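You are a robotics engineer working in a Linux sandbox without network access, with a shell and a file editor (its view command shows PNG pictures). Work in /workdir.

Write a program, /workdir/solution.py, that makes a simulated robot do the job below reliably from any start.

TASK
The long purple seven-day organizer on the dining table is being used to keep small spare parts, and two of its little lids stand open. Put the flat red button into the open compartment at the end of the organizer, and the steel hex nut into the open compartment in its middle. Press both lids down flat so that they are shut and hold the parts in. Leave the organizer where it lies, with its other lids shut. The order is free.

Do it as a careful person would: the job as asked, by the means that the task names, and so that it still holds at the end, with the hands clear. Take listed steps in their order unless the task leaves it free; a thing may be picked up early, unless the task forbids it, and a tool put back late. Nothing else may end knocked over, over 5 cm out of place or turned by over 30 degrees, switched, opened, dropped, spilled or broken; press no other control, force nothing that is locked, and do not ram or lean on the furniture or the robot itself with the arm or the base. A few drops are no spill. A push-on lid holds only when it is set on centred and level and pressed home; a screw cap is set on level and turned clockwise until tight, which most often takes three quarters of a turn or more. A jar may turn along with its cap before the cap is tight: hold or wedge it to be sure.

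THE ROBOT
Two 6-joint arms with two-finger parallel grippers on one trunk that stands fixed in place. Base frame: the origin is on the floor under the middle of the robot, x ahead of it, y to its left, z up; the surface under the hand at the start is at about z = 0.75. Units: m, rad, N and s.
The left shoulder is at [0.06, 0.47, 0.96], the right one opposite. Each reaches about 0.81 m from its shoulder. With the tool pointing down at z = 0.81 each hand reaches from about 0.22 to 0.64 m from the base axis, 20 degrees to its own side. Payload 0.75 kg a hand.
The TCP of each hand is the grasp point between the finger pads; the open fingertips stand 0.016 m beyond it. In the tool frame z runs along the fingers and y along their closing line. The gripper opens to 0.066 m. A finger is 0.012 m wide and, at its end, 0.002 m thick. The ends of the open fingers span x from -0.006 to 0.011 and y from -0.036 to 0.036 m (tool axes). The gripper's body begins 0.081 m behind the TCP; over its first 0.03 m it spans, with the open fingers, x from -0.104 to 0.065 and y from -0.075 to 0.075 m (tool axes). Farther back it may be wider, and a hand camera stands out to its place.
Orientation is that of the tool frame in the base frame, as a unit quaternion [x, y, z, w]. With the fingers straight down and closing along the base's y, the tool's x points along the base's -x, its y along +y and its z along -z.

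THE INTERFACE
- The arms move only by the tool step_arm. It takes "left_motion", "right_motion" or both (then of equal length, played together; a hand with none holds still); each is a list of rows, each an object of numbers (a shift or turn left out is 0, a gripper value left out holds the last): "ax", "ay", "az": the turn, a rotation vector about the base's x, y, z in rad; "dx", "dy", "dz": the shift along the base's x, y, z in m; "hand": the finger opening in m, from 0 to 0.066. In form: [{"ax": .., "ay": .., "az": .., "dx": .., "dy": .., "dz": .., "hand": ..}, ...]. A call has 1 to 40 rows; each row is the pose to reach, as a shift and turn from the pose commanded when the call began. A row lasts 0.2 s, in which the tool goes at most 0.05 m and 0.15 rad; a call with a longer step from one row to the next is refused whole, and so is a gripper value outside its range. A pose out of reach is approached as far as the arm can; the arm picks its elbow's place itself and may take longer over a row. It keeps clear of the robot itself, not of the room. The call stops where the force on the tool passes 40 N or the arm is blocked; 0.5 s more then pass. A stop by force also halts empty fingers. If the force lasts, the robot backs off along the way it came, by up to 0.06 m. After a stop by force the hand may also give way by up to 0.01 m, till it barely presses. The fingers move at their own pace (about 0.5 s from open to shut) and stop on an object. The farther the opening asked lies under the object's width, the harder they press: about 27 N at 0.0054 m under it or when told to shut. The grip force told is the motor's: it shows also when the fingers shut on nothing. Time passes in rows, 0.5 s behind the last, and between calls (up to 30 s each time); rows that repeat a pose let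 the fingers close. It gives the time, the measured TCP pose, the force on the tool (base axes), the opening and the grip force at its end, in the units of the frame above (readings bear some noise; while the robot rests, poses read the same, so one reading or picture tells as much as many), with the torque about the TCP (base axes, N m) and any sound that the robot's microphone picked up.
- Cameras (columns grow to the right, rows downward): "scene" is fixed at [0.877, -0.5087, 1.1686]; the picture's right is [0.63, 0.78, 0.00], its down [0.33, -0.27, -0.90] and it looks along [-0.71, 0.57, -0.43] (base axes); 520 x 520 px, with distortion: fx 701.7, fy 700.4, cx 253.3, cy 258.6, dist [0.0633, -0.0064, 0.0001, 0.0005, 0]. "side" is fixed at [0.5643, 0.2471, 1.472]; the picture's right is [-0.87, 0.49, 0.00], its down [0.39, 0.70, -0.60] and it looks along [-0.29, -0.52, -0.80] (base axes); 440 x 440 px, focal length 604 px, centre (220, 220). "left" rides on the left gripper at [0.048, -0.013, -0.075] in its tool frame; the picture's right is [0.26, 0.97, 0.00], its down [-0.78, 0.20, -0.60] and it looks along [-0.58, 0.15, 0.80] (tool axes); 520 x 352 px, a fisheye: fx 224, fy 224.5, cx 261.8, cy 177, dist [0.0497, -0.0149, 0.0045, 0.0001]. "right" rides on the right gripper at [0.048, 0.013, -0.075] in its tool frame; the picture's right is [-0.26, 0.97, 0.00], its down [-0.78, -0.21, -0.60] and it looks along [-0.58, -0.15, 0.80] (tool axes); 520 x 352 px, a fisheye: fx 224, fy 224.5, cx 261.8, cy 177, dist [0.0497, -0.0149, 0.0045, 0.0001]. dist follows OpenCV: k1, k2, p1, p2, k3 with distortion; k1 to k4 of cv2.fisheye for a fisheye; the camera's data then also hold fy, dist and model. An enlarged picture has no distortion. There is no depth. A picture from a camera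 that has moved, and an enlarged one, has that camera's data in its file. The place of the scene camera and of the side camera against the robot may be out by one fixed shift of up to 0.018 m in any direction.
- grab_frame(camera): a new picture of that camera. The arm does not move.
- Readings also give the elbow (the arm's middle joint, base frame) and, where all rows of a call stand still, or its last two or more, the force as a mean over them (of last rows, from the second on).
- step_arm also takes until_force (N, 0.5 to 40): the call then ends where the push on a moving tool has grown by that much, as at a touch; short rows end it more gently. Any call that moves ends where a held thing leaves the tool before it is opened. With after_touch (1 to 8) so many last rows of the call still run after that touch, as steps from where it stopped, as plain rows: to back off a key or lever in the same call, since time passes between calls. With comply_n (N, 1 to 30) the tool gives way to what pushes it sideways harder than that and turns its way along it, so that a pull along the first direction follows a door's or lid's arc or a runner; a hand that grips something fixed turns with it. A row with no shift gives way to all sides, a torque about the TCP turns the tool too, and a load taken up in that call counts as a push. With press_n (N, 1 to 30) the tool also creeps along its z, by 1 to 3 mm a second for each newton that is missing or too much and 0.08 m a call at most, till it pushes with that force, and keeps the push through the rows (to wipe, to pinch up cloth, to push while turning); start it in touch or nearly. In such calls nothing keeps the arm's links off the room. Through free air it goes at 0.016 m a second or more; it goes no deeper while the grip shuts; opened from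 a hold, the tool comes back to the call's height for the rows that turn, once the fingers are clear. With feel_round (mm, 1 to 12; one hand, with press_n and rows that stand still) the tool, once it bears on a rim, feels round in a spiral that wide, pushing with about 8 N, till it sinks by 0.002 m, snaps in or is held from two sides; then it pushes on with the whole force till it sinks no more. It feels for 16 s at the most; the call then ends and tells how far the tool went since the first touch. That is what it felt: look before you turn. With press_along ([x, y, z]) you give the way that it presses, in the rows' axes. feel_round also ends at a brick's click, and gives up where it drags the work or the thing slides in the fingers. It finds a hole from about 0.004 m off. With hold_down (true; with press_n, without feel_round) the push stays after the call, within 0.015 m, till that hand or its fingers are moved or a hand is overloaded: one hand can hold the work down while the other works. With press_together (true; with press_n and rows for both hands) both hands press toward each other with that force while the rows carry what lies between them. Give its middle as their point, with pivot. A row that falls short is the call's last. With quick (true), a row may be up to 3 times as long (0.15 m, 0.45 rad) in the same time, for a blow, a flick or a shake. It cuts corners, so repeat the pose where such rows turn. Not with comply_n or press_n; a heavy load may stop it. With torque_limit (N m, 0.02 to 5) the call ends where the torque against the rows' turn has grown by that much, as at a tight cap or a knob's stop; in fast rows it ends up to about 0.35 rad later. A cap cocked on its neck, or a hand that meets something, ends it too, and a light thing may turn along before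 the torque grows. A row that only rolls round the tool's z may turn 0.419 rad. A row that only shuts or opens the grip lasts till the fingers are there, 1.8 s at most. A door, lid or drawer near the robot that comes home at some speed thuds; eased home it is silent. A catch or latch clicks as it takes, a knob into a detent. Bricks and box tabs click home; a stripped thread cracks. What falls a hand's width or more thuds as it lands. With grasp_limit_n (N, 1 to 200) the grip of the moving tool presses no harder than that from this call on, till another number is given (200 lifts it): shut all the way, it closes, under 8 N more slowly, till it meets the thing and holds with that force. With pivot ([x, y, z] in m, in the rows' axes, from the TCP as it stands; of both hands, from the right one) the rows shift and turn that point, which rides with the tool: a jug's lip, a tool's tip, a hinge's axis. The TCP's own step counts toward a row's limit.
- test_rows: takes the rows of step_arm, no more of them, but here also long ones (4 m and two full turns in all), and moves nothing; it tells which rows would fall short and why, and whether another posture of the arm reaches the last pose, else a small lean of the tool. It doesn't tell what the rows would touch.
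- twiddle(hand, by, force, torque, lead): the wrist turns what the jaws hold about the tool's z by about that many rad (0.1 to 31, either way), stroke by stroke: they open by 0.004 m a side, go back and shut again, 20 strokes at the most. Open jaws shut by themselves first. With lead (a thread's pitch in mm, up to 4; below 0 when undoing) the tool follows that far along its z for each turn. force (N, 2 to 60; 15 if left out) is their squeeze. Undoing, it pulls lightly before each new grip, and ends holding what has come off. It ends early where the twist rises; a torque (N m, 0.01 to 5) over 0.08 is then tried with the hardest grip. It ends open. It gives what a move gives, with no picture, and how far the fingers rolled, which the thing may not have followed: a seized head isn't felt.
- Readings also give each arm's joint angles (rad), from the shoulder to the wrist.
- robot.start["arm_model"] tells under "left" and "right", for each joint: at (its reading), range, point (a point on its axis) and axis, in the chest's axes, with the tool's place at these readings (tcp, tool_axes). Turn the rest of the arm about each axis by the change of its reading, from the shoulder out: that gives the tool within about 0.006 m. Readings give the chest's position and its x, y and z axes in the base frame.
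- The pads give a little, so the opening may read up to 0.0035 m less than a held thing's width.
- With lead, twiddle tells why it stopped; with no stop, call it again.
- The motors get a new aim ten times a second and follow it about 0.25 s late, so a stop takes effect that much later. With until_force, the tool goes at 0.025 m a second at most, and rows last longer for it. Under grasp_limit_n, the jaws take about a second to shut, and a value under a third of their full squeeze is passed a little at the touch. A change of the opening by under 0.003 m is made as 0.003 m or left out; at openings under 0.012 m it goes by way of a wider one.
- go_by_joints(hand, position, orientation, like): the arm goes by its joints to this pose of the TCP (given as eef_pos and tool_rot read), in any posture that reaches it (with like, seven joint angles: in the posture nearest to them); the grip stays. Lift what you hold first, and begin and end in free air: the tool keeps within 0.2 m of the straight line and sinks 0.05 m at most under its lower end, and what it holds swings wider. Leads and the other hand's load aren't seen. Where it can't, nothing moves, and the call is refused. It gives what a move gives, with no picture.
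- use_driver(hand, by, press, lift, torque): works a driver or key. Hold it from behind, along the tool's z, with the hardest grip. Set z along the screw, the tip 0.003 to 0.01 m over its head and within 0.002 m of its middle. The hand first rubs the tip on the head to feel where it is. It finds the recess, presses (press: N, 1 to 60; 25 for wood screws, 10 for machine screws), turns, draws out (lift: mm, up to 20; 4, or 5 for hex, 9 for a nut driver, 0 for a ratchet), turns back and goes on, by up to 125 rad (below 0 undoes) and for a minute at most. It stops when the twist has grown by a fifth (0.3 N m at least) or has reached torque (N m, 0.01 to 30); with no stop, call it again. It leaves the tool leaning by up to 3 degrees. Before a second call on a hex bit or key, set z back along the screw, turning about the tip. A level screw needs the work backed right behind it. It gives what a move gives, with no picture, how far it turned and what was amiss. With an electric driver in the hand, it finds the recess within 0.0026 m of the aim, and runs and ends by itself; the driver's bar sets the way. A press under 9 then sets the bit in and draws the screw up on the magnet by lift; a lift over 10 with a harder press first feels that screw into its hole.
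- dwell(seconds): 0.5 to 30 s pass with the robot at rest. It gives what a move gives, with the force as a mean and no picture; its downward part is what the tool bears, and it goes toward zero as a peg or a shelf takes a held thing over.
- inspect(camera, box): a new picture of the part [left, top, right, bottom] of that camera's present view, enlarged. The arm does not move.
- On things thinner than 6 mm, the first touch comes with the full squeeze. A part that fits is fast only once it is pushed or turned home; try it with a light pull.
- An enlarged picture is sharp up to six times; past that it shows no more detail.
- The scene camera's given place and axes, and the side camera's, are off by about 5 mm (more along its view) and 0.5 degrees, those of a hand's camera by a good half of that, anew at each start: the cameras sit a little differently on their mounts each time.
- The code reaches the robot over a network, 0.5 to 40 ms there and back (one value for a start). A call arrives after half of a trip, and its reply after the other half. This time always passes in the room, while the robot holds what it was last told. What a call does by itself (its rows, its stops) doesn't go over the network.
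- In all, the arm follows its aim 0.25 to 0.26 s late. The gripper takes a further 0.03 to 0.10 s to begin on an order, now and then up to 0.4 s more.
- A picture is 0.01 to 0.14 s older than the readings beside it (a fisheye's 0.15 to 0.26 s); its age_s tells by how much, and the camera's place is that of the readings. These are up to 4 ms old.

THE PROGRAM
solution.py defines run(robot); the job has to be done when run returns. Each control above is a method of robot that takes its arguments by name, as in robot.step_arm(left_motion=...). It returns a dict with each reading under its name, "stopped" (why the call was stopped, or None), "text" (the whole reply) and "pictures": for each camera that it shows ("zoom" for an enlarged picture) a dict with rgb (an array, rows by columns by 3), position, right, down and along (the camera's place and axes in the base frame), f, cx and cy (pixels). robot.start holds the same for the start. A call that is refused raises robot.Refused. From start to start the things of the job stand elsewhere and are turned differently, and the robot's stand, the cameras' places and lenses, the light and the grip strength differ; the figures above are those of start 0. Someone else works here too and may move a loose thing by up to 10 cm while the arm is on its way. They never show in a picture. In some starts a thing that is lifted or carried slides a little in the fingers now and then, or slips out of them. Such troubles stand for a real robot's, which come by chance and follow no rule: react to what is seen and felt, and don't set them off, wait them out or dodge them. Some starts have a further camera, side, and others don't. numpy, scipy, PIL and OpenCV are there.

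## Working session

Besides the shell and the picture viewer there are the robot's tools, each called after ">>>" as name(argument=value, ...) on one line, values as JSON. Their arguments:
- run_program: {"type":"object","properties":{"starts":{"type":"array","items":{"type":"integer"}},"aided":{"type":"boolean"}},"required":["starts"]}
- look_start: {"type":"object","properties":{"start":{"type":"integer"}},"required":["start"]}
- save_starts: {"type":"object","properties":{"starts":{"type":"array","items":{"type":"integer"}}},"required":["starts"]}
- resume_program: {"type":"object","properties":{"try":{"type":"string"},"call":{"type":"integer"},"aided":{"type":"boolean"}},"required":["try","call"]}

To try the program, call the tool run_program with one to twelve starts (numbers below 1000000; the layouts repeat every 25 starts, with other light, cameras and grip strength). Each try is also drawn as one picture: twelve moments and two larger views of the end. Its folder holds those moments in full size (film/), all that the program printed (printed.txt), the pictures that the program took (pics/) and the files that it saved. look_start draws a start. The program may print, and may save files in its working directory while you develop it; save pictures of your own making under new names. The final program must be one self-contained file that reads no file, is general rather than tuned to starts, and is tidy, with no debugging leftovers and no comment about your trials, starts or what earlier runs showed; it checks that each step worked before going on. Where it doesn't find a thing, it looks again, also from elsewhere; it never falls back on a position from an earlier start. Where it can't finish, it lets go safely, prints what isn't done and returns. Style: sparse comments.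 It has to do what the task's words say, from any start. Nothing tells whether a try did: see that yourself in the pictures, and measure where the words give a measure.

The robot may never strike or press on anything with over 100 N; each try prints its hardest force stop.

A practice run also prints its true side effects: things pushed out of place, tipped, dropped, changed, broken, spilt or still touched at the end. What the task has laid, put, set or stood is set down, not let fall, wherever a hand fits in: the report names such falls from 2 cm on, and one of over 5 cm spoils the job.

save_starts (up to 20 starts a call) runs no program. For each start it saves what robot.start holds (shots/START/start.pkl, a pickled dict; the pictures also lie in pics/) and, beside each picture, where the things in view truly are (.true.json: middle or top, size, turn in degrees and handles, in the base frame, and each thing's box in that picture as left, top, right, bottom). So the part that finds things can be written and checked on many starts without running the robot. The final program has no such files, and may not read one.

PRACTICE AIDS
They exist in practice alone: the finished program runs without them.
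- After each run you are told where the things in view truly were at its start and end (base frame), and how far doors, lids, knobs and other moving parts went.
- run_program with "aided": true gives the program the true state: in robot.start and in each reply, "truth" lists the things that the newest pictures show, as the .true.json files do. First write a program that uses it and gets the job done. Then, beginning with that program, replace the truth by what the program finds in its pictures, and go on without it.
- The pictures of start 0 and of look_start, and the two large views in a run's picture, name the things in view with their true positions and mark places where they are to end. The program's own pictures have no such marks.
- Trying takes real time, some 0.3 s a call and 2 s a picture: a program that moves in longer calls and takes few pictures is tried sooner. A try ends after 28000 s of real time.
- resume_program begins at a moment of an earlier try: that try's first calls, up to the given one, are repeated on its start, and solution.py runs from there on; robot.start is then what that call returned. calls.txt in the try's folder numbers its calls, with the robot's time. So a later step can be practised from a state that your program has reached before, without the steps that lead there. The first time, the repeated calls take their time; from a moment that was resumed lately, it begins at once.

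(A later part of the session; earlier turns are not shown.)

```bash
cd /workdir && ls && wc -l src/*.py && cat src/a_geom.py src/b_vision.py
```

```text
D.pkl
__pycache__
an1.py
an2.py
an3.py
an4.py
an5.py
an6.py
an7.py
an8.py
build.sh
corpus
corpus.py
cv_.py
dry.py
ed.py
exp_head.py
fake.py
jumps.py
kin.py
lag.pkl
lagdata.py
m.png
mont.py
pics
plot.py
runs
shots
solution.py
src
src_v1
start0
summ.py
t1.py
t2.py
t3.py
util.py
vis.py
  153 src/a_geom.py
  291 src/b_vision.py
  247 src/c_hand.py
  558 src/d_job.py
   25 src/z_dev.py
 1274 total
"""Puts the button and the nut into the pill organizer and presses both lids shut.

The hand cameras measure the fingertips against the organizer and the parts; the arm's own
readings only bridge the short moves between two looks.
"""
import functools
import itertools

import cv2
import numpy as np
from scipy.spatial.transform import Rotation

MM = 1e-3
DEG = np.pi / 180
UP = np.array([0.0, 0.0, 1.0])
DOWN = np.diag([-1.0, 1.0, -1.0])
TABLE_Z = 0.75
TIP = np.array([4.0, 0.0, 16.0]) * MM  # middle of the fingertips, from the TCP
WIDE_OPEN = 0.066

# Organizer frame: origin under its middle, x toward the hinges, y along the row of cells.
PITCH = 36 * MM
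HINGE = np.array([24.0, 0.0, 25.0]) * MM
LID_OPEN = 110.0
LID_TOP = 27.3 * MM
CELL_FLOOR = 2 * MM
MIDDLE = 3

inv = np.linalg.inv
norm = np.linalg.norm


class Trouble(Exception):
    """A step did not work; it may be tried again."""


# ---------------------------------------------------------------- geometry

def turn(v):
    return cv2.Rodrigues(np.asarray(v, float))[0]


def pose(R=np.eye(3), p=(0, 0, 0)):
    T = np.eye(4)
    T[:3, :3], T[:3, 3] = R, p
    return T


def shifted(T, d):
    return pose(T[:3, :3], T[:3, 3] + d)


def twist(x):
    return pose(turn(x[3:]), x[:3])


def untwist(T):
    return np.r_[T[:3, 3], Rotation.from_matrix(T[:3, :3]).as_rotvec()]


def gap(A, B):
    """Shift and turn from pose A to pose B, in the outer frame's axes."""
    return np.r_[B[:3, 3] - A[:3, 3], untwist(B @ inv(A))[3:]]


def between(A, B, t):
    d = gap(A, B) * t
    return pose(turn(d[3:]) @ A[:3, :3], A[:3, 3] + d[:3])


def apply(T, X):
    return np.asarray(X) @ T[:3, :3].T + T[:3, 3]


def slopes(f, x, h=1e-5):
    y = f(x)
    return y, np.array([(f(x + d) - y) / h for d in h * np.eye(len(x))]).T


# A solid is a convex body of eight corners, ordered like those of box().
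FACES = np.array([(0, 1, 3, 2), (4, 6, 7, 5), (0, 4, 5, 1), (2, 3, 7, 6), (0, 2, 6, 4), (1, 5, 7, 3)])
TOP_FACE = 5
EDGES = [(a, a + s, [i for i, f in enumerate(FACES) if a in f and a + s in f])
         for a in range(8) for s in (1, 2, 4) if not a & s]


def box(xs, ys, zs):
    return np.array([[x, y, z] for x in xs for y in ys for z in zs], float) * MM


def planes(solid):
    F = solid[FACES]
    n = np.cross(F[:, 2] - F[:, 0], F[:, 3] - F[:, 1])
    n *= (np.sign(((F.mean(1) - solid.mean(0)) * n).sum(1)) / norm(n, axis=1))[:, None]
    return n, (n * F.mean(1)).sum(1)


def hidden(solids, eye, X, reach=1.0, grow=-0.1 * MM):
    """Which rays from the eye through X meet a solid within reach times their length."""
    hit = np.zeros(len(X), bool)
    for solid in solids:
        n, d = planes(solid)
        along = (X - eye) @ n.T
        t = (d + grow - n @ eye) / np.where(np.abs(along) < 1e-12, 1e-12, along)
        hit |= np.where(along < 0, t, 0).max(1) < np.where(along >= 0, t, reach).min(1).clip(max=reach)
    return hit


def wire(solid, step):
    return np.vstack([np.linspace(solid[a], solid[b], int(norm(solid[b] - solid[a]) / step) + 2)
                      for a, b, _ in EDGES])


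def clearance(planed, X):
    """Least distance of the points X[..., n, 3] from solids given by their planes."""
    return np.min([(X @ n.T - d).max(-1).min(-1) for n, d in planed], axis=0)


def finger_pair(opening, low, high):
    """Two mirrored solids between sections (height, x from, x to, y from, y to), in the tip frame."""
    return [np.array([[s[1 + i], side * (opening / 2 / MM + s[3 + k]), -s[0]]
                      for i in (0, 1) for k in (0, 1) for s in (low, high)]) * MM for side in (-1, 1)]


def blades(opening):
    return finger_pair(opening, (0, -5, 5, -0.09, 1.67), (48, -22.04, 14.41, 4.61, 23.22))


def fingers(opening):
    return (blades(opening) + finger_pair(opening, (48, -22, 15, 4, 24), (100, -34, 22, 6, 32))
            + finger_pair(opening, (54, -28, 24, 5, 28), (76, -32, 27, 6, 31)))


GRIPPER_BODY = [box((-32, 61), (-75, 75), (-127, -97)), box((-108, -32), (-25, 25), (-145, -97))]


def cell_middle(cell):
    return np.array([0.0, (cell - MIDDLE) * PITCH, 0.0])


def lid(cell, angle):
    flat = box((-33.7, 23.8), (-16.8, 16.8), (24.9, 27.0)) - HINGE
    return flat @ turn([0, angle * DEG, 0]).T + HINGE + cell_middle(cell)


def organizer(lids):
    return [box((-23.9, 23.9), (-127.4, 127.4), (0, 23.3))] + [lid(k, a) for k, a in enumerate(lids)]


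def walls():
    return ([box((x, x + 3), (-127.5, 127.5), (-10, 24)) for x in (-24, 21)]
            + [box((-24, 24), (y - 1.5, y + 1.5), (-10, 24)) for y in range(-126, 127, 36)])


# ---------------------------------------------------------------- pictures

class View:
    def __init__(self, picture):
        self.lens = picture
        self.rgb = cv2.GaussianBlur(np.asarray(picture['rgb'], np.float32), (0, 0), 0.8)
        axes = np.c_[picture['right'], picture['down'], picture['along']]
        self.pose = pose(Rotation.from_matrix(axes).as_matrix(), picture['position'])
        self.screens = []  # solids in front of the lens, in the camera's frame

    @property
    def eye(self):
        return self.pose[:3, 3]

    def pixels(self, X):
        """Picture points of points in the camera's frame."""
        c = self.lens
        xy = X[..., :2] / np.maximum(X[..., 2:], 1e-4)
        r = norm(xy, axis=-1, keepdims=True) + 1e-9
        if c.get('model') == 'fisheye':
            a = np.arctan(r)
            xy = xy * a / r * (1 + sum(k * a ** (2 * i + 2) for i, k in enumerate(c['dist'])))
        elif 'dist' in c:
            r = np.minimum(r, 1)
            xy = xy * (1 + c['dist'][0] * r ** 2 + c['dist'][1] * r ** 4)
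        return xy * [c['f'], c.get('fy', c['f'])] + [c['cx'] - 0.5, c['cy'] - 0.5]

    def shows(self, X, margin=3):
        uv = self.pixels(X)
        seen = ((uv > margin) & (uv < np.array(self.rgb.shape[1::-1]) - 1 - margin)).all(-1)
        seen &= X[..., 2] > np.maximum(0.02, 0.5 * norm(X, axis=-1))
        seen[seen] = ~hidden(self.screens, np.zeros(3), X[seen], grow=1.2 * MM)
        return seen

    def plan(self, middle, half, step):
        """Top view of the level square about middle: colours, what is seen of it, its points."""
        s = np.arange(-half, half + step / 2, step)
        X = middle + np.stack(np.meshgrid(s, s, [0.0], indexing='ij'), -1)[:, :, 0]
        C = apply(inv(self.pose), X)
        return sample(self.rgb, self.pixels(C)), self.shows(C), X


def sample(image, uv):
    uv = uv.clip(-1e4, 1e4).astype(np.float32)
    return cv2.remap(image, uv[..., 0], uv[..., 1], cv2.INTER_LINEAR, borderMode=cv2.BORDER_REPLICATE)


def purple(rgb):
    return (np.minimum(rgb[..., 2], 1.6 * rgb[..., 0]) - rgb[..., 1]) / (rgb.sum(-1) + 25)


def red(rgb):
    r, g, b = np.moveaxis(rgb, -1, 0)
    return np.minimum(r - 2 * g + b, 2 * (r - b)).clip(0) / (r + g + b + 25)


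def tint(rgb):
    """Brightness and two colour differences, so that shade counts less than colour."""
    r, g, b = np.moveaxis(np.log(rgb + 20), -1, 0)
    return np.stack([(r + g + b) / 4, r - b, r - 2 * g + b], -1)


def outline(solids, eye, step):
    """Points on the solids' contours and upper edges: place, direction, outward side, flags."""
    rows = []
    for index, V in enumerate(solids):
        n, d = planes(V)
        facing = n @ eye > d
        for a, b, (f, g) in EDGES:
            contour, upper = facing[f] != facing[g], TOP_FACE in (f, g)
            if contour or (upper and facing[f]):
                e = V[b] - V[a]
                count = max(1, int(norm(e) / step))
                out = np.cross(e, V[a] - eye)
                out *= np.sign(out @ (V[a] - (V if contour else V[1::2]).mean(0))) / norm(out)
                t = (np.arange(count)[:, None] + 0.5) / count
                rows.append(np.c_[V[a] + t * e, np.tile(np.r_[e / norm(e), out, index, contour, upper], (count, 1))])
    return np.vstack(rows)


def edge_normals(view, to_camera, P):
    uv, ahead, outward = (view.pixels(apply(to_camera, P[:, :3] + 1e-4 * d)) for d in (0, P[:, 3:6], P[:, 6:9]))
    n = (ahead - uv)[:, ::-1] * [1, -1]
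    return uv, n * (np.sign(((outward - uv) * n).sum(1)) / (norm(n, axis=1) + 1e-12))[:, None]


def find_edges(image, uv, n, reach, least):
    """How far along n the image falls most steeply (a colour image: changes most), and whether it does."""
    s = np.arange(-reach - 2.0, reach + 3)
    line = uv[:, None] + s[:, None] * n[:, None]
    profile = sum(sample(image, line + k * (n[:, ::-1] * [1, -1])[:, None]) for k in (-1.5, 0, 1.5)) / 3
    g = profile[:, :-2] - profile[:, 2:]
    if g.ndim == 3:
        g = norm(g, axis=2)
    peak = (g[:, 1:-1] >= g[:, :-2]) & (g[:, 1:-1] >= g[:, 2:])
    k = np.argmax(np.where(peak, g[:, 1:-1], -1) * (1 - 0.4 * (s[2:-2] / reach) ** 2), 1)
    i = np.arange(len(uv))
    a, b, c = g[i, k], g[i, k + 1], g[i, k + 2]
    return s[k + 2] + 0.5 * (a - c) / np.minimum(a - 2 * b + c, -1e-9), peak[i, k] & (b > least)


def align(view, to_camera, x, spread, reaches, points, measure, weight=0.1, slack=1.5):
    """Moves a model, to_camera(x), onto the picture's edges.

    Gives x, its covariance, the share of edge points that agree, and their number.
    """
    prior = np.diag(1 / np.square(spread))
    for reach in reaches:
        P = points(x, reach)
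        if len(P) < 16:
            return x, inv(prior), 0.0, 0
        uv, n = edge_normals(view, to_camera(x), P)
        offset, found = measure(P, uv, n, reach)
        X, goal, n = P[found, :3], (uv + offset[:, None] * n)[found], n[found]
        scale = max(reach / 2.5, 1.0)
        for _ in range(4):
            r, J = slopes(lambda x: ((view.pixels(apply(to_camera(x), X)) - goal) * n).sum(1), x)
            w = weight / scale ** 2 / (1 + (r / scale) ** 2) ** 2
            H = J.T @ (J * w[:, None]) + prior
            x = x - np.linalg.solve(H, J.T @ (w * r) + prior @ x)
    agree = int((np.abs(r) < slack).sum())
    return x, inv(H), agree / len(P), agree


def fit_mount(view, mount, opening):
    """The camera's pose in the tip frame, from the outline of the fingers."""
    dark = -np.log(view.rgb.max(-1) + 10)

    def to_camera(x):
        return inv(mount @ twist(x))

    def points(x, reach):
        P = outline(blades(opening), inv(to_camera(x))[:3, 3], 0.7 * MM)
        return P[(P[:, 10] > 0) & (P[:, 2] > -0.03) & view.shows(apply(to_camera(x), P[:, :3]))]

    def measure(P, uv, n, reach):
        return find_edges(dark, uv, n, reach, 0.12) if reach > 3 else find_edges(view.rgb, uv, n, reach, 10)

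    x, _, share, _ = align(view, to_camera, np.zeros(6), [3 * MM] * 3 + [0.3 * DEG] * 3,
                           (40, 24, 14, 8, 4, 3), points, measure, weight=0.3, slack=1.0)
    return mount @ twist(x), share


def fit_organizer(view, frame, mount, lids, spread, reaches=(28, 18, 10, 6, 4, 3)):
    """Corrects frame, which carries the camera at mount and is given in the organizer's frame."""
    solids = organizer(lids)
    colour, light = purple(view.rgb), np.log(view.rgb.sum(-1) + 30)
    shut = np.r_[False, np.asarray(lids) < 5]

    def to_camera(x):
        return inv(frame @ twist(x) @ mount)

    def points(x, reach):
        eye = inv(to_camera(x))[:3, 3]
        P = outline(solids, eye, 2 * MM)
        C = apply(to_camera(x), P[:, :3])
        P = P[view.shows(C) & ~hidden(view.screens, np.zeros(3), C, 3, 1.2 * MM) & ~hidden(solids, eye, P[:, :3])]
        for d in (0.4 * MM, 2.5 * MM):
            P[:, 10] *= ~hidden(solids, eye, P[:, :3] + d * P[:, 6:9], 3)
        return P[(P[:, 10] > 0) | ((P[:, 11] > 0) & shut[P[:, 9].astype(int)] & (reach <= 6))]

    def measure(P, uv, n, reach):
        offset, found = find_edges(colour, uv, n, reach, 0.04)
        if reach <= 3:
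            extra, sharp = find_edges(view.rgb, uv + offset[:, None] * n, n, 1, 6)
            offset = offset + np.where(sharp, extra, 0)
        inner = P[:, 10] == 0
        if inner.any():
            offset[inner], found[inner] = find_edges(light, uv[inner], n[inner], reach, 0.12)
        return offset, found

    x, cov, share, count = align(view, to_camera, np.zeros(6), spread, reaches, points, measure)
    return frame @ twist(x), cov, share, count


def spot_organizer(view, middle, half, yaws, lid_sets):
    """Rough places of the organizer in a picture, best first, as (pose, lids)."""
    step = 2 * MM
    rgb, seen, X = view.plan(middle + LID_TOP * UP, half, step)
    colour = purple(rgb)
    at = np.unravel_index(np.argmax(cv2.blur((colour - 0.05).clip(0, 0.15) * seen, (31, 31))), seen.shape)
    near = tuple(slice(max(0, i - 130), i + 130) for i in at)
    score = (np.clip((colour - 0.02) / 0.05, -1, 1) * seen)[near].astype(np.float32)
    about, X, found = X[at] - LID_TOP * UP, X[near], []
    for lids in lid_sets:
        for yaw in yaws:
            R, stencil = turn(yaw * UP), np.zeros((181, 181), np.float32)
            for solid in organizer(lids):
                rays = solid @ R.T + about - view.eye
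                flat = view.eye + rays * (X[0, 0, 2] - view.eye[2]) / np.minimum(rays[:, 2:], -0.01) - about
                cv2.fillConvexPoly(stencil, cv2.convexHull(np.round(flat[:, 1::-1] / step + 90).astype(np.int32)), 1)
            match = cv2.filter2D(score, -1, stencil, borderType=cv2.BORDER_CONSTANT)
            at = np.unravel_index(np.argmax(match), match.shape)
            found.append((match[at], pose(R, X[at] - LID_TOP * UP), lids))
    found.sort(key=lambda f: -f[0])
    return [f[1:] for f in found[:4] if f[0] > 300]


class Part:
    """A flat part. Its frame stands under its middle; rings are the outlines of its top."""

    def __init__(self, name, width, height, hole=None):
        self.name, self.width, self.height, self.hole = name, width, height, hole
        self.place, self.cell = None, None

    def rim(self):
        a = np.arange(6) * 60 * DEG + 30 * DEG if self.hole else np.arange(16) * np.pi / 8
        radius = self.width / 2 / (np.cos(30 * DEG) if self.hole else 1)
        return np.vstack([np.c_[radius * np.cos(a), radius * np.sin(a), 0 * a + z] for z in (0, self.height)])

    def edges(self, eye):
        if not self.hole:
            a = np.arange(64) * np.pi / 32
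            out = np.c_[np.cos(a), np.sin(a), 0 * a]
            z = np.where(out @ eye > self.width / 2, 0.7 * MM, self.height - 0.7 * MM)
            return np.c_[out * (self.width / 2 - 0.1 * MM) + z[:, None] * UP, np.cross(UP, out), out]
        rows = []
        for width, side, count in ((self.width, 1, 8), (self.hole, -1, 4)):
            for a in np.arange(6) * 60 * DEG:
                out, along = np.array([np.cos(a), np.sin(a), 0]), np.array([-np.sin(a), np.cos(a), 0])
                rows += [np.r_[(out + t * along) * width / 2 + self.height * UP, along, side * out]
                         for t in np.linspace(-0.45, 0.45, count)]
        return np.array(rows)

    def spot(self, view, middle, half):
        """Likely poses on the level square about middle, best first, as (score, pose)."""
        step = (0.5 if half < 0.05 else 1.0) * MM
        rgb, seen, X = view.plan(middle + self.height * UP, half + 0.016, step)
        image = cv2.GaussianBlur(tint(rgb) if self.hole else red(rgb)[..., None], (0, 0), 0.5 * MM / step)
        image = image.reshape(*seen.shape, -1)

        def at(radius, a, source=image):
            return np.roll(source, (-round(radius * np.cos(a) / step), -round(radius * np.sin(a) / step)), (0, 1))

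        yaws = np.arange(0, 60, 15) * DEG if self.hole else [0.0]
        scores = []
        for yaw in yaws:
            if self.hole:
                sides = yaw + np.arange(6) * 60 * DEG
                face = np.array([at((self.width + self.hole) / 4, a) for a in yaw + np.arange(12) * 30 * DEG])
                top = face.mean(0)
                contrast = [norm(top - at(r, a), axis=-1) for a in sides
                            for r in (self.width / 2 + 1.7 * MM, self.hole / 2 - 1.7 * MM)]
                scores.append(np.sort(contrast, 0)[1:7].mean(0) - 1.5 * norm(face - top, axis=-1).mean(0))
            else:
                sides = np.arange(12) * 30 * DEG
                contrast = [at(self.width / 2 - 2.5 * MM, a) - at(self.width / 2 + 3 * MM, a) for a in sides]
                scores.append(2 * np.sort(contrast, 0)[1:7].mean(0)[..., 0])
        border = int(0.016 / step)
        usable = np.pad(seen[border:-border, border:-border], border)
        usable &= cv2.blur(seen.astype(np.float32), (int(self.width / step),) * 2) > 0.8
        best, found = np.where(usable, np.max(scores, 0), 0), []
        while len(found) < 4 and best.max() > 0.04:
            near = norm(X - X[np.unravel_index(np.argmax(best), best.shape)], axis=-1) < self.width * 0.7
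            peak = X[near & (best > 0.7 * best.max())].mean(0)
            found.append((float(best.max()), pose(p=peak - self.height * UP)))
            best[near] = 0
        return found

    def fit(self, view, place, spread, cover=()):
        """Corrects the part's pose by its edges; cover are solids that may hide some of them."""
        colour = tint(view.rgb) if self.hole else red(view.rgb)
        size = view.lens['f'] * MM / norm(place[:3, 3] - view.eye)

        def to_camera(x):
            return inv(view.pose) @ place @ twist(x)

        def points(x, reach):
            P = self.edges(inv(to_camera(x))[:3, 3])
            return P[view.shows(apply(to_camera(x), P[:, :3]))
                     & ~hidden(cover, view.eye, apply(place @ twist(x), P[:, :3]), grow=0.5 * MM)]

        def measure(P, uv, n, reach):
            offset, found = find_edges(colour, uv, n, reach, 0.04 if self.hole else 0.015)
            inner = found & ((P[:, :3] * P[:, 6:9]).sum(1) < 0)
            if inner.sum() > 8 and (found & ~inner).sum() > 8:
                # a bright top spreads over both of its edges alike
                spill = np.average([np.median(offset[inner]), np.median(offset[found & ~inner])],
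                                   weights=[self.width, self.hole])
                offset = offset - np.clip(spill, -0.5 * size, 0.9 * size)
            elif reach <= 3 and not self.hole:
                extra, sharp = find_edges(view.rgb, uv + offset[:, None] * n, n, 1, 6)
                offset = offset + np.where(sharp, extra, 0)
            return offset, found

        reaches = [max(3, round(r * size)) for r in (2.2, 2.2, 1.5, 1.0, 1.0, 0.8)]
        x, _, share, count = align(view, to_camera, np.zeros(6), spread, reaches, points, measure,
                                   weight=0.3, slack=max(1.0, 0.35 * size))
        return place @ twist(x), share, count
```

```bash
cd /workdir && cat src/c_hand.py
```

```text
# ---------------------------------------------------------------- the arms

class Belief:
    """Kalman filter over the organizer's place (x, y, z, yaw) and each hand's reading error."""
    ERROR = {'left': slice(4, 11), 'right': slice(11, 18)}  # shift, turn, roll about the fingers

    def __init__(self):
        self.x = np.zeros(18)
        self.cov = np.diag(np.square([1, 1, 1, 1] + 2 * ([6 * MM] * 3 + [2 * DEG] * 3 + [4 * DEG])))

    def organizer(self, x=None):
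        x = self.x if x is None else x
        return pose(turn(x[3] * UP), x[:3])

    def set_organizer(self, T, spread):
        self.x[:4] = *T[:3, 3], np.arctan2(T[1, 0], T[0, 0])
        self.cov[:4] = self.cov[:, :4] = 0
        self.cov[:4, :4] = np.diag(np.square(spread))

    def loosen_organizer(self, shift, yaw):
        self.cov[:4, :4] += np.diag(np.square([shift, shift, 0, yaw]))

    def true(self, side, read, x=None):
        e = (self.x if x is None else x)[self.ERROR[side]]
        return pose(turn(e[3:6]) @ read[:3, :3] @ turn(e[6] * UP), read[:3, 3] + e[:3])

    def read(self, side, true):
        e = self.x[self.ERROR[side]]
        return pose(turn(-e[3:6]) @ true[:3, :3] @ turn(-e[6] * UP), true[:3, 3] - e[:3])

    def moved(self, side, way):
        shift, angle = norm(way[:3]), norm(way[3:])
        grow = [0.3 * MM + 0.015 * shift + 1.5 * MM * angle] * 3 + [(0.2 + 3 * shift + 0.5 * angle) * DEG] * 3 + [0]
        self.cov[self.ERROR[side], self.ERROR[side]] += np.diag(np.square(grow))

    def observe(self, side, read, seen, cov):
        """seen is the tip frame as measured in the organizer's frame."""
        miss, J = slopes(lambda x: untwist(inv(seen) @ inv(self.organizer(x)) @ self.true(side, read, x)), self.x)
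        noise = cov + np.diag(np.square([0.15 * MM] * 3 + [0.2 * DEG] * 3))
        if miss @ np.linalg.solve(J @ self.cov @ J.T + noise, miss) > 30:
            self.loosen_organizer(norm(miss[:3]), norm(miss[3:]))
            self.moved(side, np.r_[0.1, np.zeros(5)])
        gain = self.cov @ J.T @ inv(J @ self.cov @ J.T + noise)
        self.x = self.x - gain @ miss
        self.cov = self.cov - gain @ J @ self.cov


class Hand:
    """One arm. Poses are those of the tip frame; commands lead them by each joint's friction."""
    JOINTS = [0, 1, 3, 4, 5, 6]
    SHOULDER = 1
    STRETCH = 0.590  # farthest from shoulder to wrist at which the arm still steers well
    STIFFNESS = np.array([250, 250, 330, 100, 100, 100])  # N m / rad

    def __init__(self, robot, side, belief):
        self.robot, self.side, self.belief = robot, side, belief
        self.outward = 1 if side == 'left' else -1
        model, chest = robot.start['arm_model'][side], np.array(robot.start['chest position'])
        self.at = np.array(model['at'])[self.JOINTS]
        self.limits = np.array(model['range'])[self.JOINTS]
        self.points = np.array(model['point'])[self.JOINTS] + chest
        self.axes = np.array(model['axis'])[self.JOINTS]
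        self.axes /= norm(self.axes, axis=1)[:, None]
        R = Rotation.from_matrix(np.array(model['tool_axes']).T).as_matrix()
        self.home = pose(R, chest + model['tcp'] + R @ TIP)
        self.wrist = apply(inv(self.home), self.points[4])
        self.take(robot.start)
        self.command = self.read
        self.heading = np.zeros(6)
        self.lag = np.zeros((6, 2))  # per joint: learnt steady lag and learnt extra friction
        self.lag_cov = np.array([np.diag([0.01 ** 2, s ** 2]) for s in (0.002, 0.003, 0.003, 0.002, 0.002, 0.002)])
        self.fisheye = View(robot.start['pictures'][side])
        self.mount, self.mount_share = inv(self.read) @ self.fisheye.pose, 0.0
        self.part, self.held = None, None  # the part in the fingers, and its pose in the tip frame
        self.clicked = False

    def fk(self, q):
        T, axes, points = np.eye(4), [], []
        for axis, point, angle in zip(self.axes, self.points, q - self.at):
            axes.append(T[:3, :3] @ axis)
            points.append(apply(T, point))
            R = turn(axis * angle)
            T = T @ pose(R, point - R @ point)
        T = T @ self.home
        return T, np.vstack([np.cross(axes, T[:3, 3] - np.array(points)).T, np.array(axes).T])

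    def ik(self, goal, q, stiffness=0.2, locked=()):
        """stiffness weighs a radian of turn against a metre; a low one lets the tool lean instead."""
        q, weight = np.array(q, float), np.r_[1, 1, 1, [stiffness] * 3]
        for _ in range(25):
            T, J = self.fk(q)
            J = J * weight[:, None]
            J[:, list(locked)] = 0
            step = np.linalg.solve(J.T @ J + 1e-6 * np.eye(6), J.T @ (gap(T, goal) * weight))
            q += step * min(1, 0.3 / (np.abs(step).max() + 1e-12))
            q[2] = max(q[2], 0.35)
            if np.abs(step).max() < 1e-5:
                break
        return q

    def take(self, reply):
        self.reply = reply
        q = np.array(reply[self.side + '_joint angles'])[self.JOINTS]
        T, J = self.fk(q)
        miss = reply[self.side + '_eef_pos'] - apply(T, -TIP)
        self.q = q + np.linalg.solve(J[:3].T @ J[:3] + 0.01 * np.eye(6), J[:3].T @ miss)
        self.read = self.fk(self.q)[0]
        self.opening = reply[self.side + '_gripper_width']

    @property
    def tip(self):
        return self.belief.true(self.side, self.read)

    def stretch(self, T):
        return norm(apply(self.belief.read(self.side, T), self.wrist) - self.points[1])

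    def reaches(self, T):
        if not 0.25 < self.stretch(T) < self.STRETCH:
            return False
        goal = self.belief.read(self.side, T)
        q = self.ik(goal, self.at)
        return bool(norm(gap(self.fk(q)[0], goal)) < 0.002 and q[4] > 0.25
                    and (q > self.limits[:, 0] + 0.2).all() and (q < self.limits[:, 1] - 0.2).all())

    def lead(self, q, heading):
        """How far a joint's command must lead it; the shoulder's friction grows with its load."""
        load = 0.05 * (norm((apply(self.fk(q)[0], self.wrist) - self.points[1])[:2]) - 0.12)
        friction = np.array([0.003, load, 0.006, 0.002, 0.003, 0.003]) + self.lag[:, 1]
        return self.lag[:, 0] - [0, load, 0, 0, 0, 0] + heading * friction.clip(0)

    def learn(self, before, wanted):
        miss = self.ik(self.command, self.q) - self.q - self.lead(self.q, self.heading)
        for j in range(6):
            self.lag_cov[j, 0, 0] += (0.001 + 0.01 * norm(self.q - before)) ** 2
            if max(self.heading[j] * (self.q[j] - before[j]), abs(wanted[j] - before[j])) > 0.0015:
                h, P = np.array([1, self.heading[j]]), self.lag_cov[j]
                gain = P @ h / (h @ P @ h + 0.0015 ** 2)
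                self.lag[j] += gain * miss[j]
                self.lag_cov[j] = P - np.outer(gain, h @ P)

    def call(self, control, **arguments):
        reply = getattr(self.robot, control)(**arguments)
        self.clicked |= 'click' in str(reply.get('heard'))
        return reply

    def send(self, commands, opening=None):
        """Plays commanded poses, with rows put in where a step would be too long."""
        tcp = pose(p=-TIP)
        poses = [self.command]
        for T in commands:
            last = poses[-1]
            way = gap(last @ tcp, T @ tcp)
            count = int(max(norm(way[:3]) / 0.045, norm(way[3:]) / 0.14)) + 1
            poses += [between(last, T, (k + 1) / count) for k in range(count)]
        for first in range(1, len(poses), 40):
            before, batch = self.read, poses[first:first + 40]
            rows = [dict(zip(('dx', 'dy', 'dz', 'ax', 'ay', 'az'), map(float, gap(self.command @ tcp, T @ tcp))))
                    for T in batch]
            if opening is not None:
                rows = [dict(row, hand=float(opening)) for row in rows]
            self.take(self.call('step_arm', **{self.side + '_motion': rows}))
            self.belief.moved(self.side, gap(before, self.read))
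            self.command = batch[-1]
            if self.reply['stopped']:
                self.command = self.read
                self.heading[:] = 0
                self.lag_cov[:, 0, 0] += 0.01 ** 2
                raise Trouble(f'the {self.side} arm was stopped: {self.reply["stopped"]}')

    def move(self, goals, speed=0.1, opening=None, fine=False, touching=False):
        """Straight moves through the goals. A fine move leans the tool a little rather than reverse the shoulder."""
        path, last = [], self.read
        for goal in goals:
            goal = self.belief.read(self.side, goal)
            way = gap(last, goal)
            count = int(max(norm(way[:3]) / (0.2 * speed), norm(way[3:]) / 0.11)) + 1
            path += [between(last, goal, (k + 1) / count) for k in range(count)]
            last = goal
        q, anchor, before, commands = self.q, self.q.copy(), self.q, []
        for T in path:
            ahead = self.ik(T, q, 0.03 if fine else 0.2)
            if fine and -0.02 < (ahead - q)[self.SHOULDER] * self.heading[self.SHOULDER] < 0:
                ahead = self.ik(T, q, 0.03, [self.SHOULDER])
            q = ahead
            turned = np.abs(q - anchor) > 0.0006
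            self.heading[turned], anchor[turned] = np.sign(q - anchor)[turned], q[turned]
            commands.append(self.fk(q + self.lead(q, self.heading))[0])
        self.send(commands + commands[-1:] * 2, opening)
        note('move', self.side, len(commands), 'miss', gap(goals[-1], self.tip)[:3] / MM, 'lag', (self.ik(self.command, self.q) - self.q) / MM, 'F', self.reply[self.side + '_contact_force'], 'st', self.stretch(self.tip), level=1)
        if not touching:
            self.learn(before, q)

    def settle(self, goal, tolerance, tries=2):
        for _ in range(tries):
            if norm(gap(self.tip, goal)[:3]) > tolerance:
                self.move([goal], 0.03, fine=True)

    def rise(self, height, opening=None):
        self.move([shifted(self.tip, height * UP)], 0.04, opening)

    def bear_down(self, q, force):
        """Each joint leads its angle in q by its share of a downward force, so that the tips don't drag."""
        torque = -force * self.fk(q)[1][2]
        self.heading = np.where(np.abs(torque) > 0.05 * force, np.sign(torque), self.heading)
        self.send([self.fk(q + self.lead(q, self.heading) + torque / self.STIFFNESS)[0]] * 3)
        note('bear', force, 'dq', (self.q - q) / MM, 'lag', (self.ik(self.command, self.q) - self.q) / MM, 'off', gap(self.fk(q)[0], self.read)[:3] / MM, self.reply[self.side + '_contact_force'], self.reply[self.side + '_moment'], self.clicked)

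    def touch_down(self, goal):
        """Down to the goal, and on until the table bears the tips."""
        self.move([shifted(goal, -2 * MM * UP)], 0.02, fine=True, touching=True)
        for _ in range(3):
            height = self.read[2, 3]
            self.bear_down(self.q, 3)
            if height - self.read[2, 3] < 0.7 * MM:
                break

    def grip(self, opening):
        self.send([self.command] * 4, opening)

    def picture(self, region=None):
        if region is None:
            view = View(self.call('grab_frame', camera=self.side)['pictures'][self.side])
        else:
            view = View(self.call('inspect', camera=self.side, box=[int(v) for v in region])['pictures']['zoom'])
        note('pic', region, gap(self.read @ self.mount, view.pose)[3:] / DEG, view.lens['f'], view.lens['cx'], view.lens['cy'], level=2)
        view.pose = self.tip @ self.mount
        view.screens = [apply(inv(self.mount), f) for f in fingers(self.opening)]
        return view

    def close_up(self, point):
        """An enlarged picture of a few centimetres about the point."""
        lens, C = self.fisheye, apply(inv(self.tip @ self.mount), point)
        half = np.clip(lens.lens['f'] * 0.035 / norm(C), 40, 80)
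        centre = lens.pixels(C).clip(half, np.array(lens.rgb.shape[1::-1]) - half)
        return self.picture(np.r_[centre - half, centre + half])

    def calibrate(self):
        """Finds the camera's place against the fingers."""
        if self.mount_share < 0.9:
            view = self.picture((160, 70, 360, 210))
            view.screens = []
            mount, share = fit_mount(view, self.mount, self.opening)
            note('mount', self.side, mount[:3, 3] / MM, share)
            if share > max(0.5, self.mount_share):
                self.mount, self.mount_share = mount, share
```

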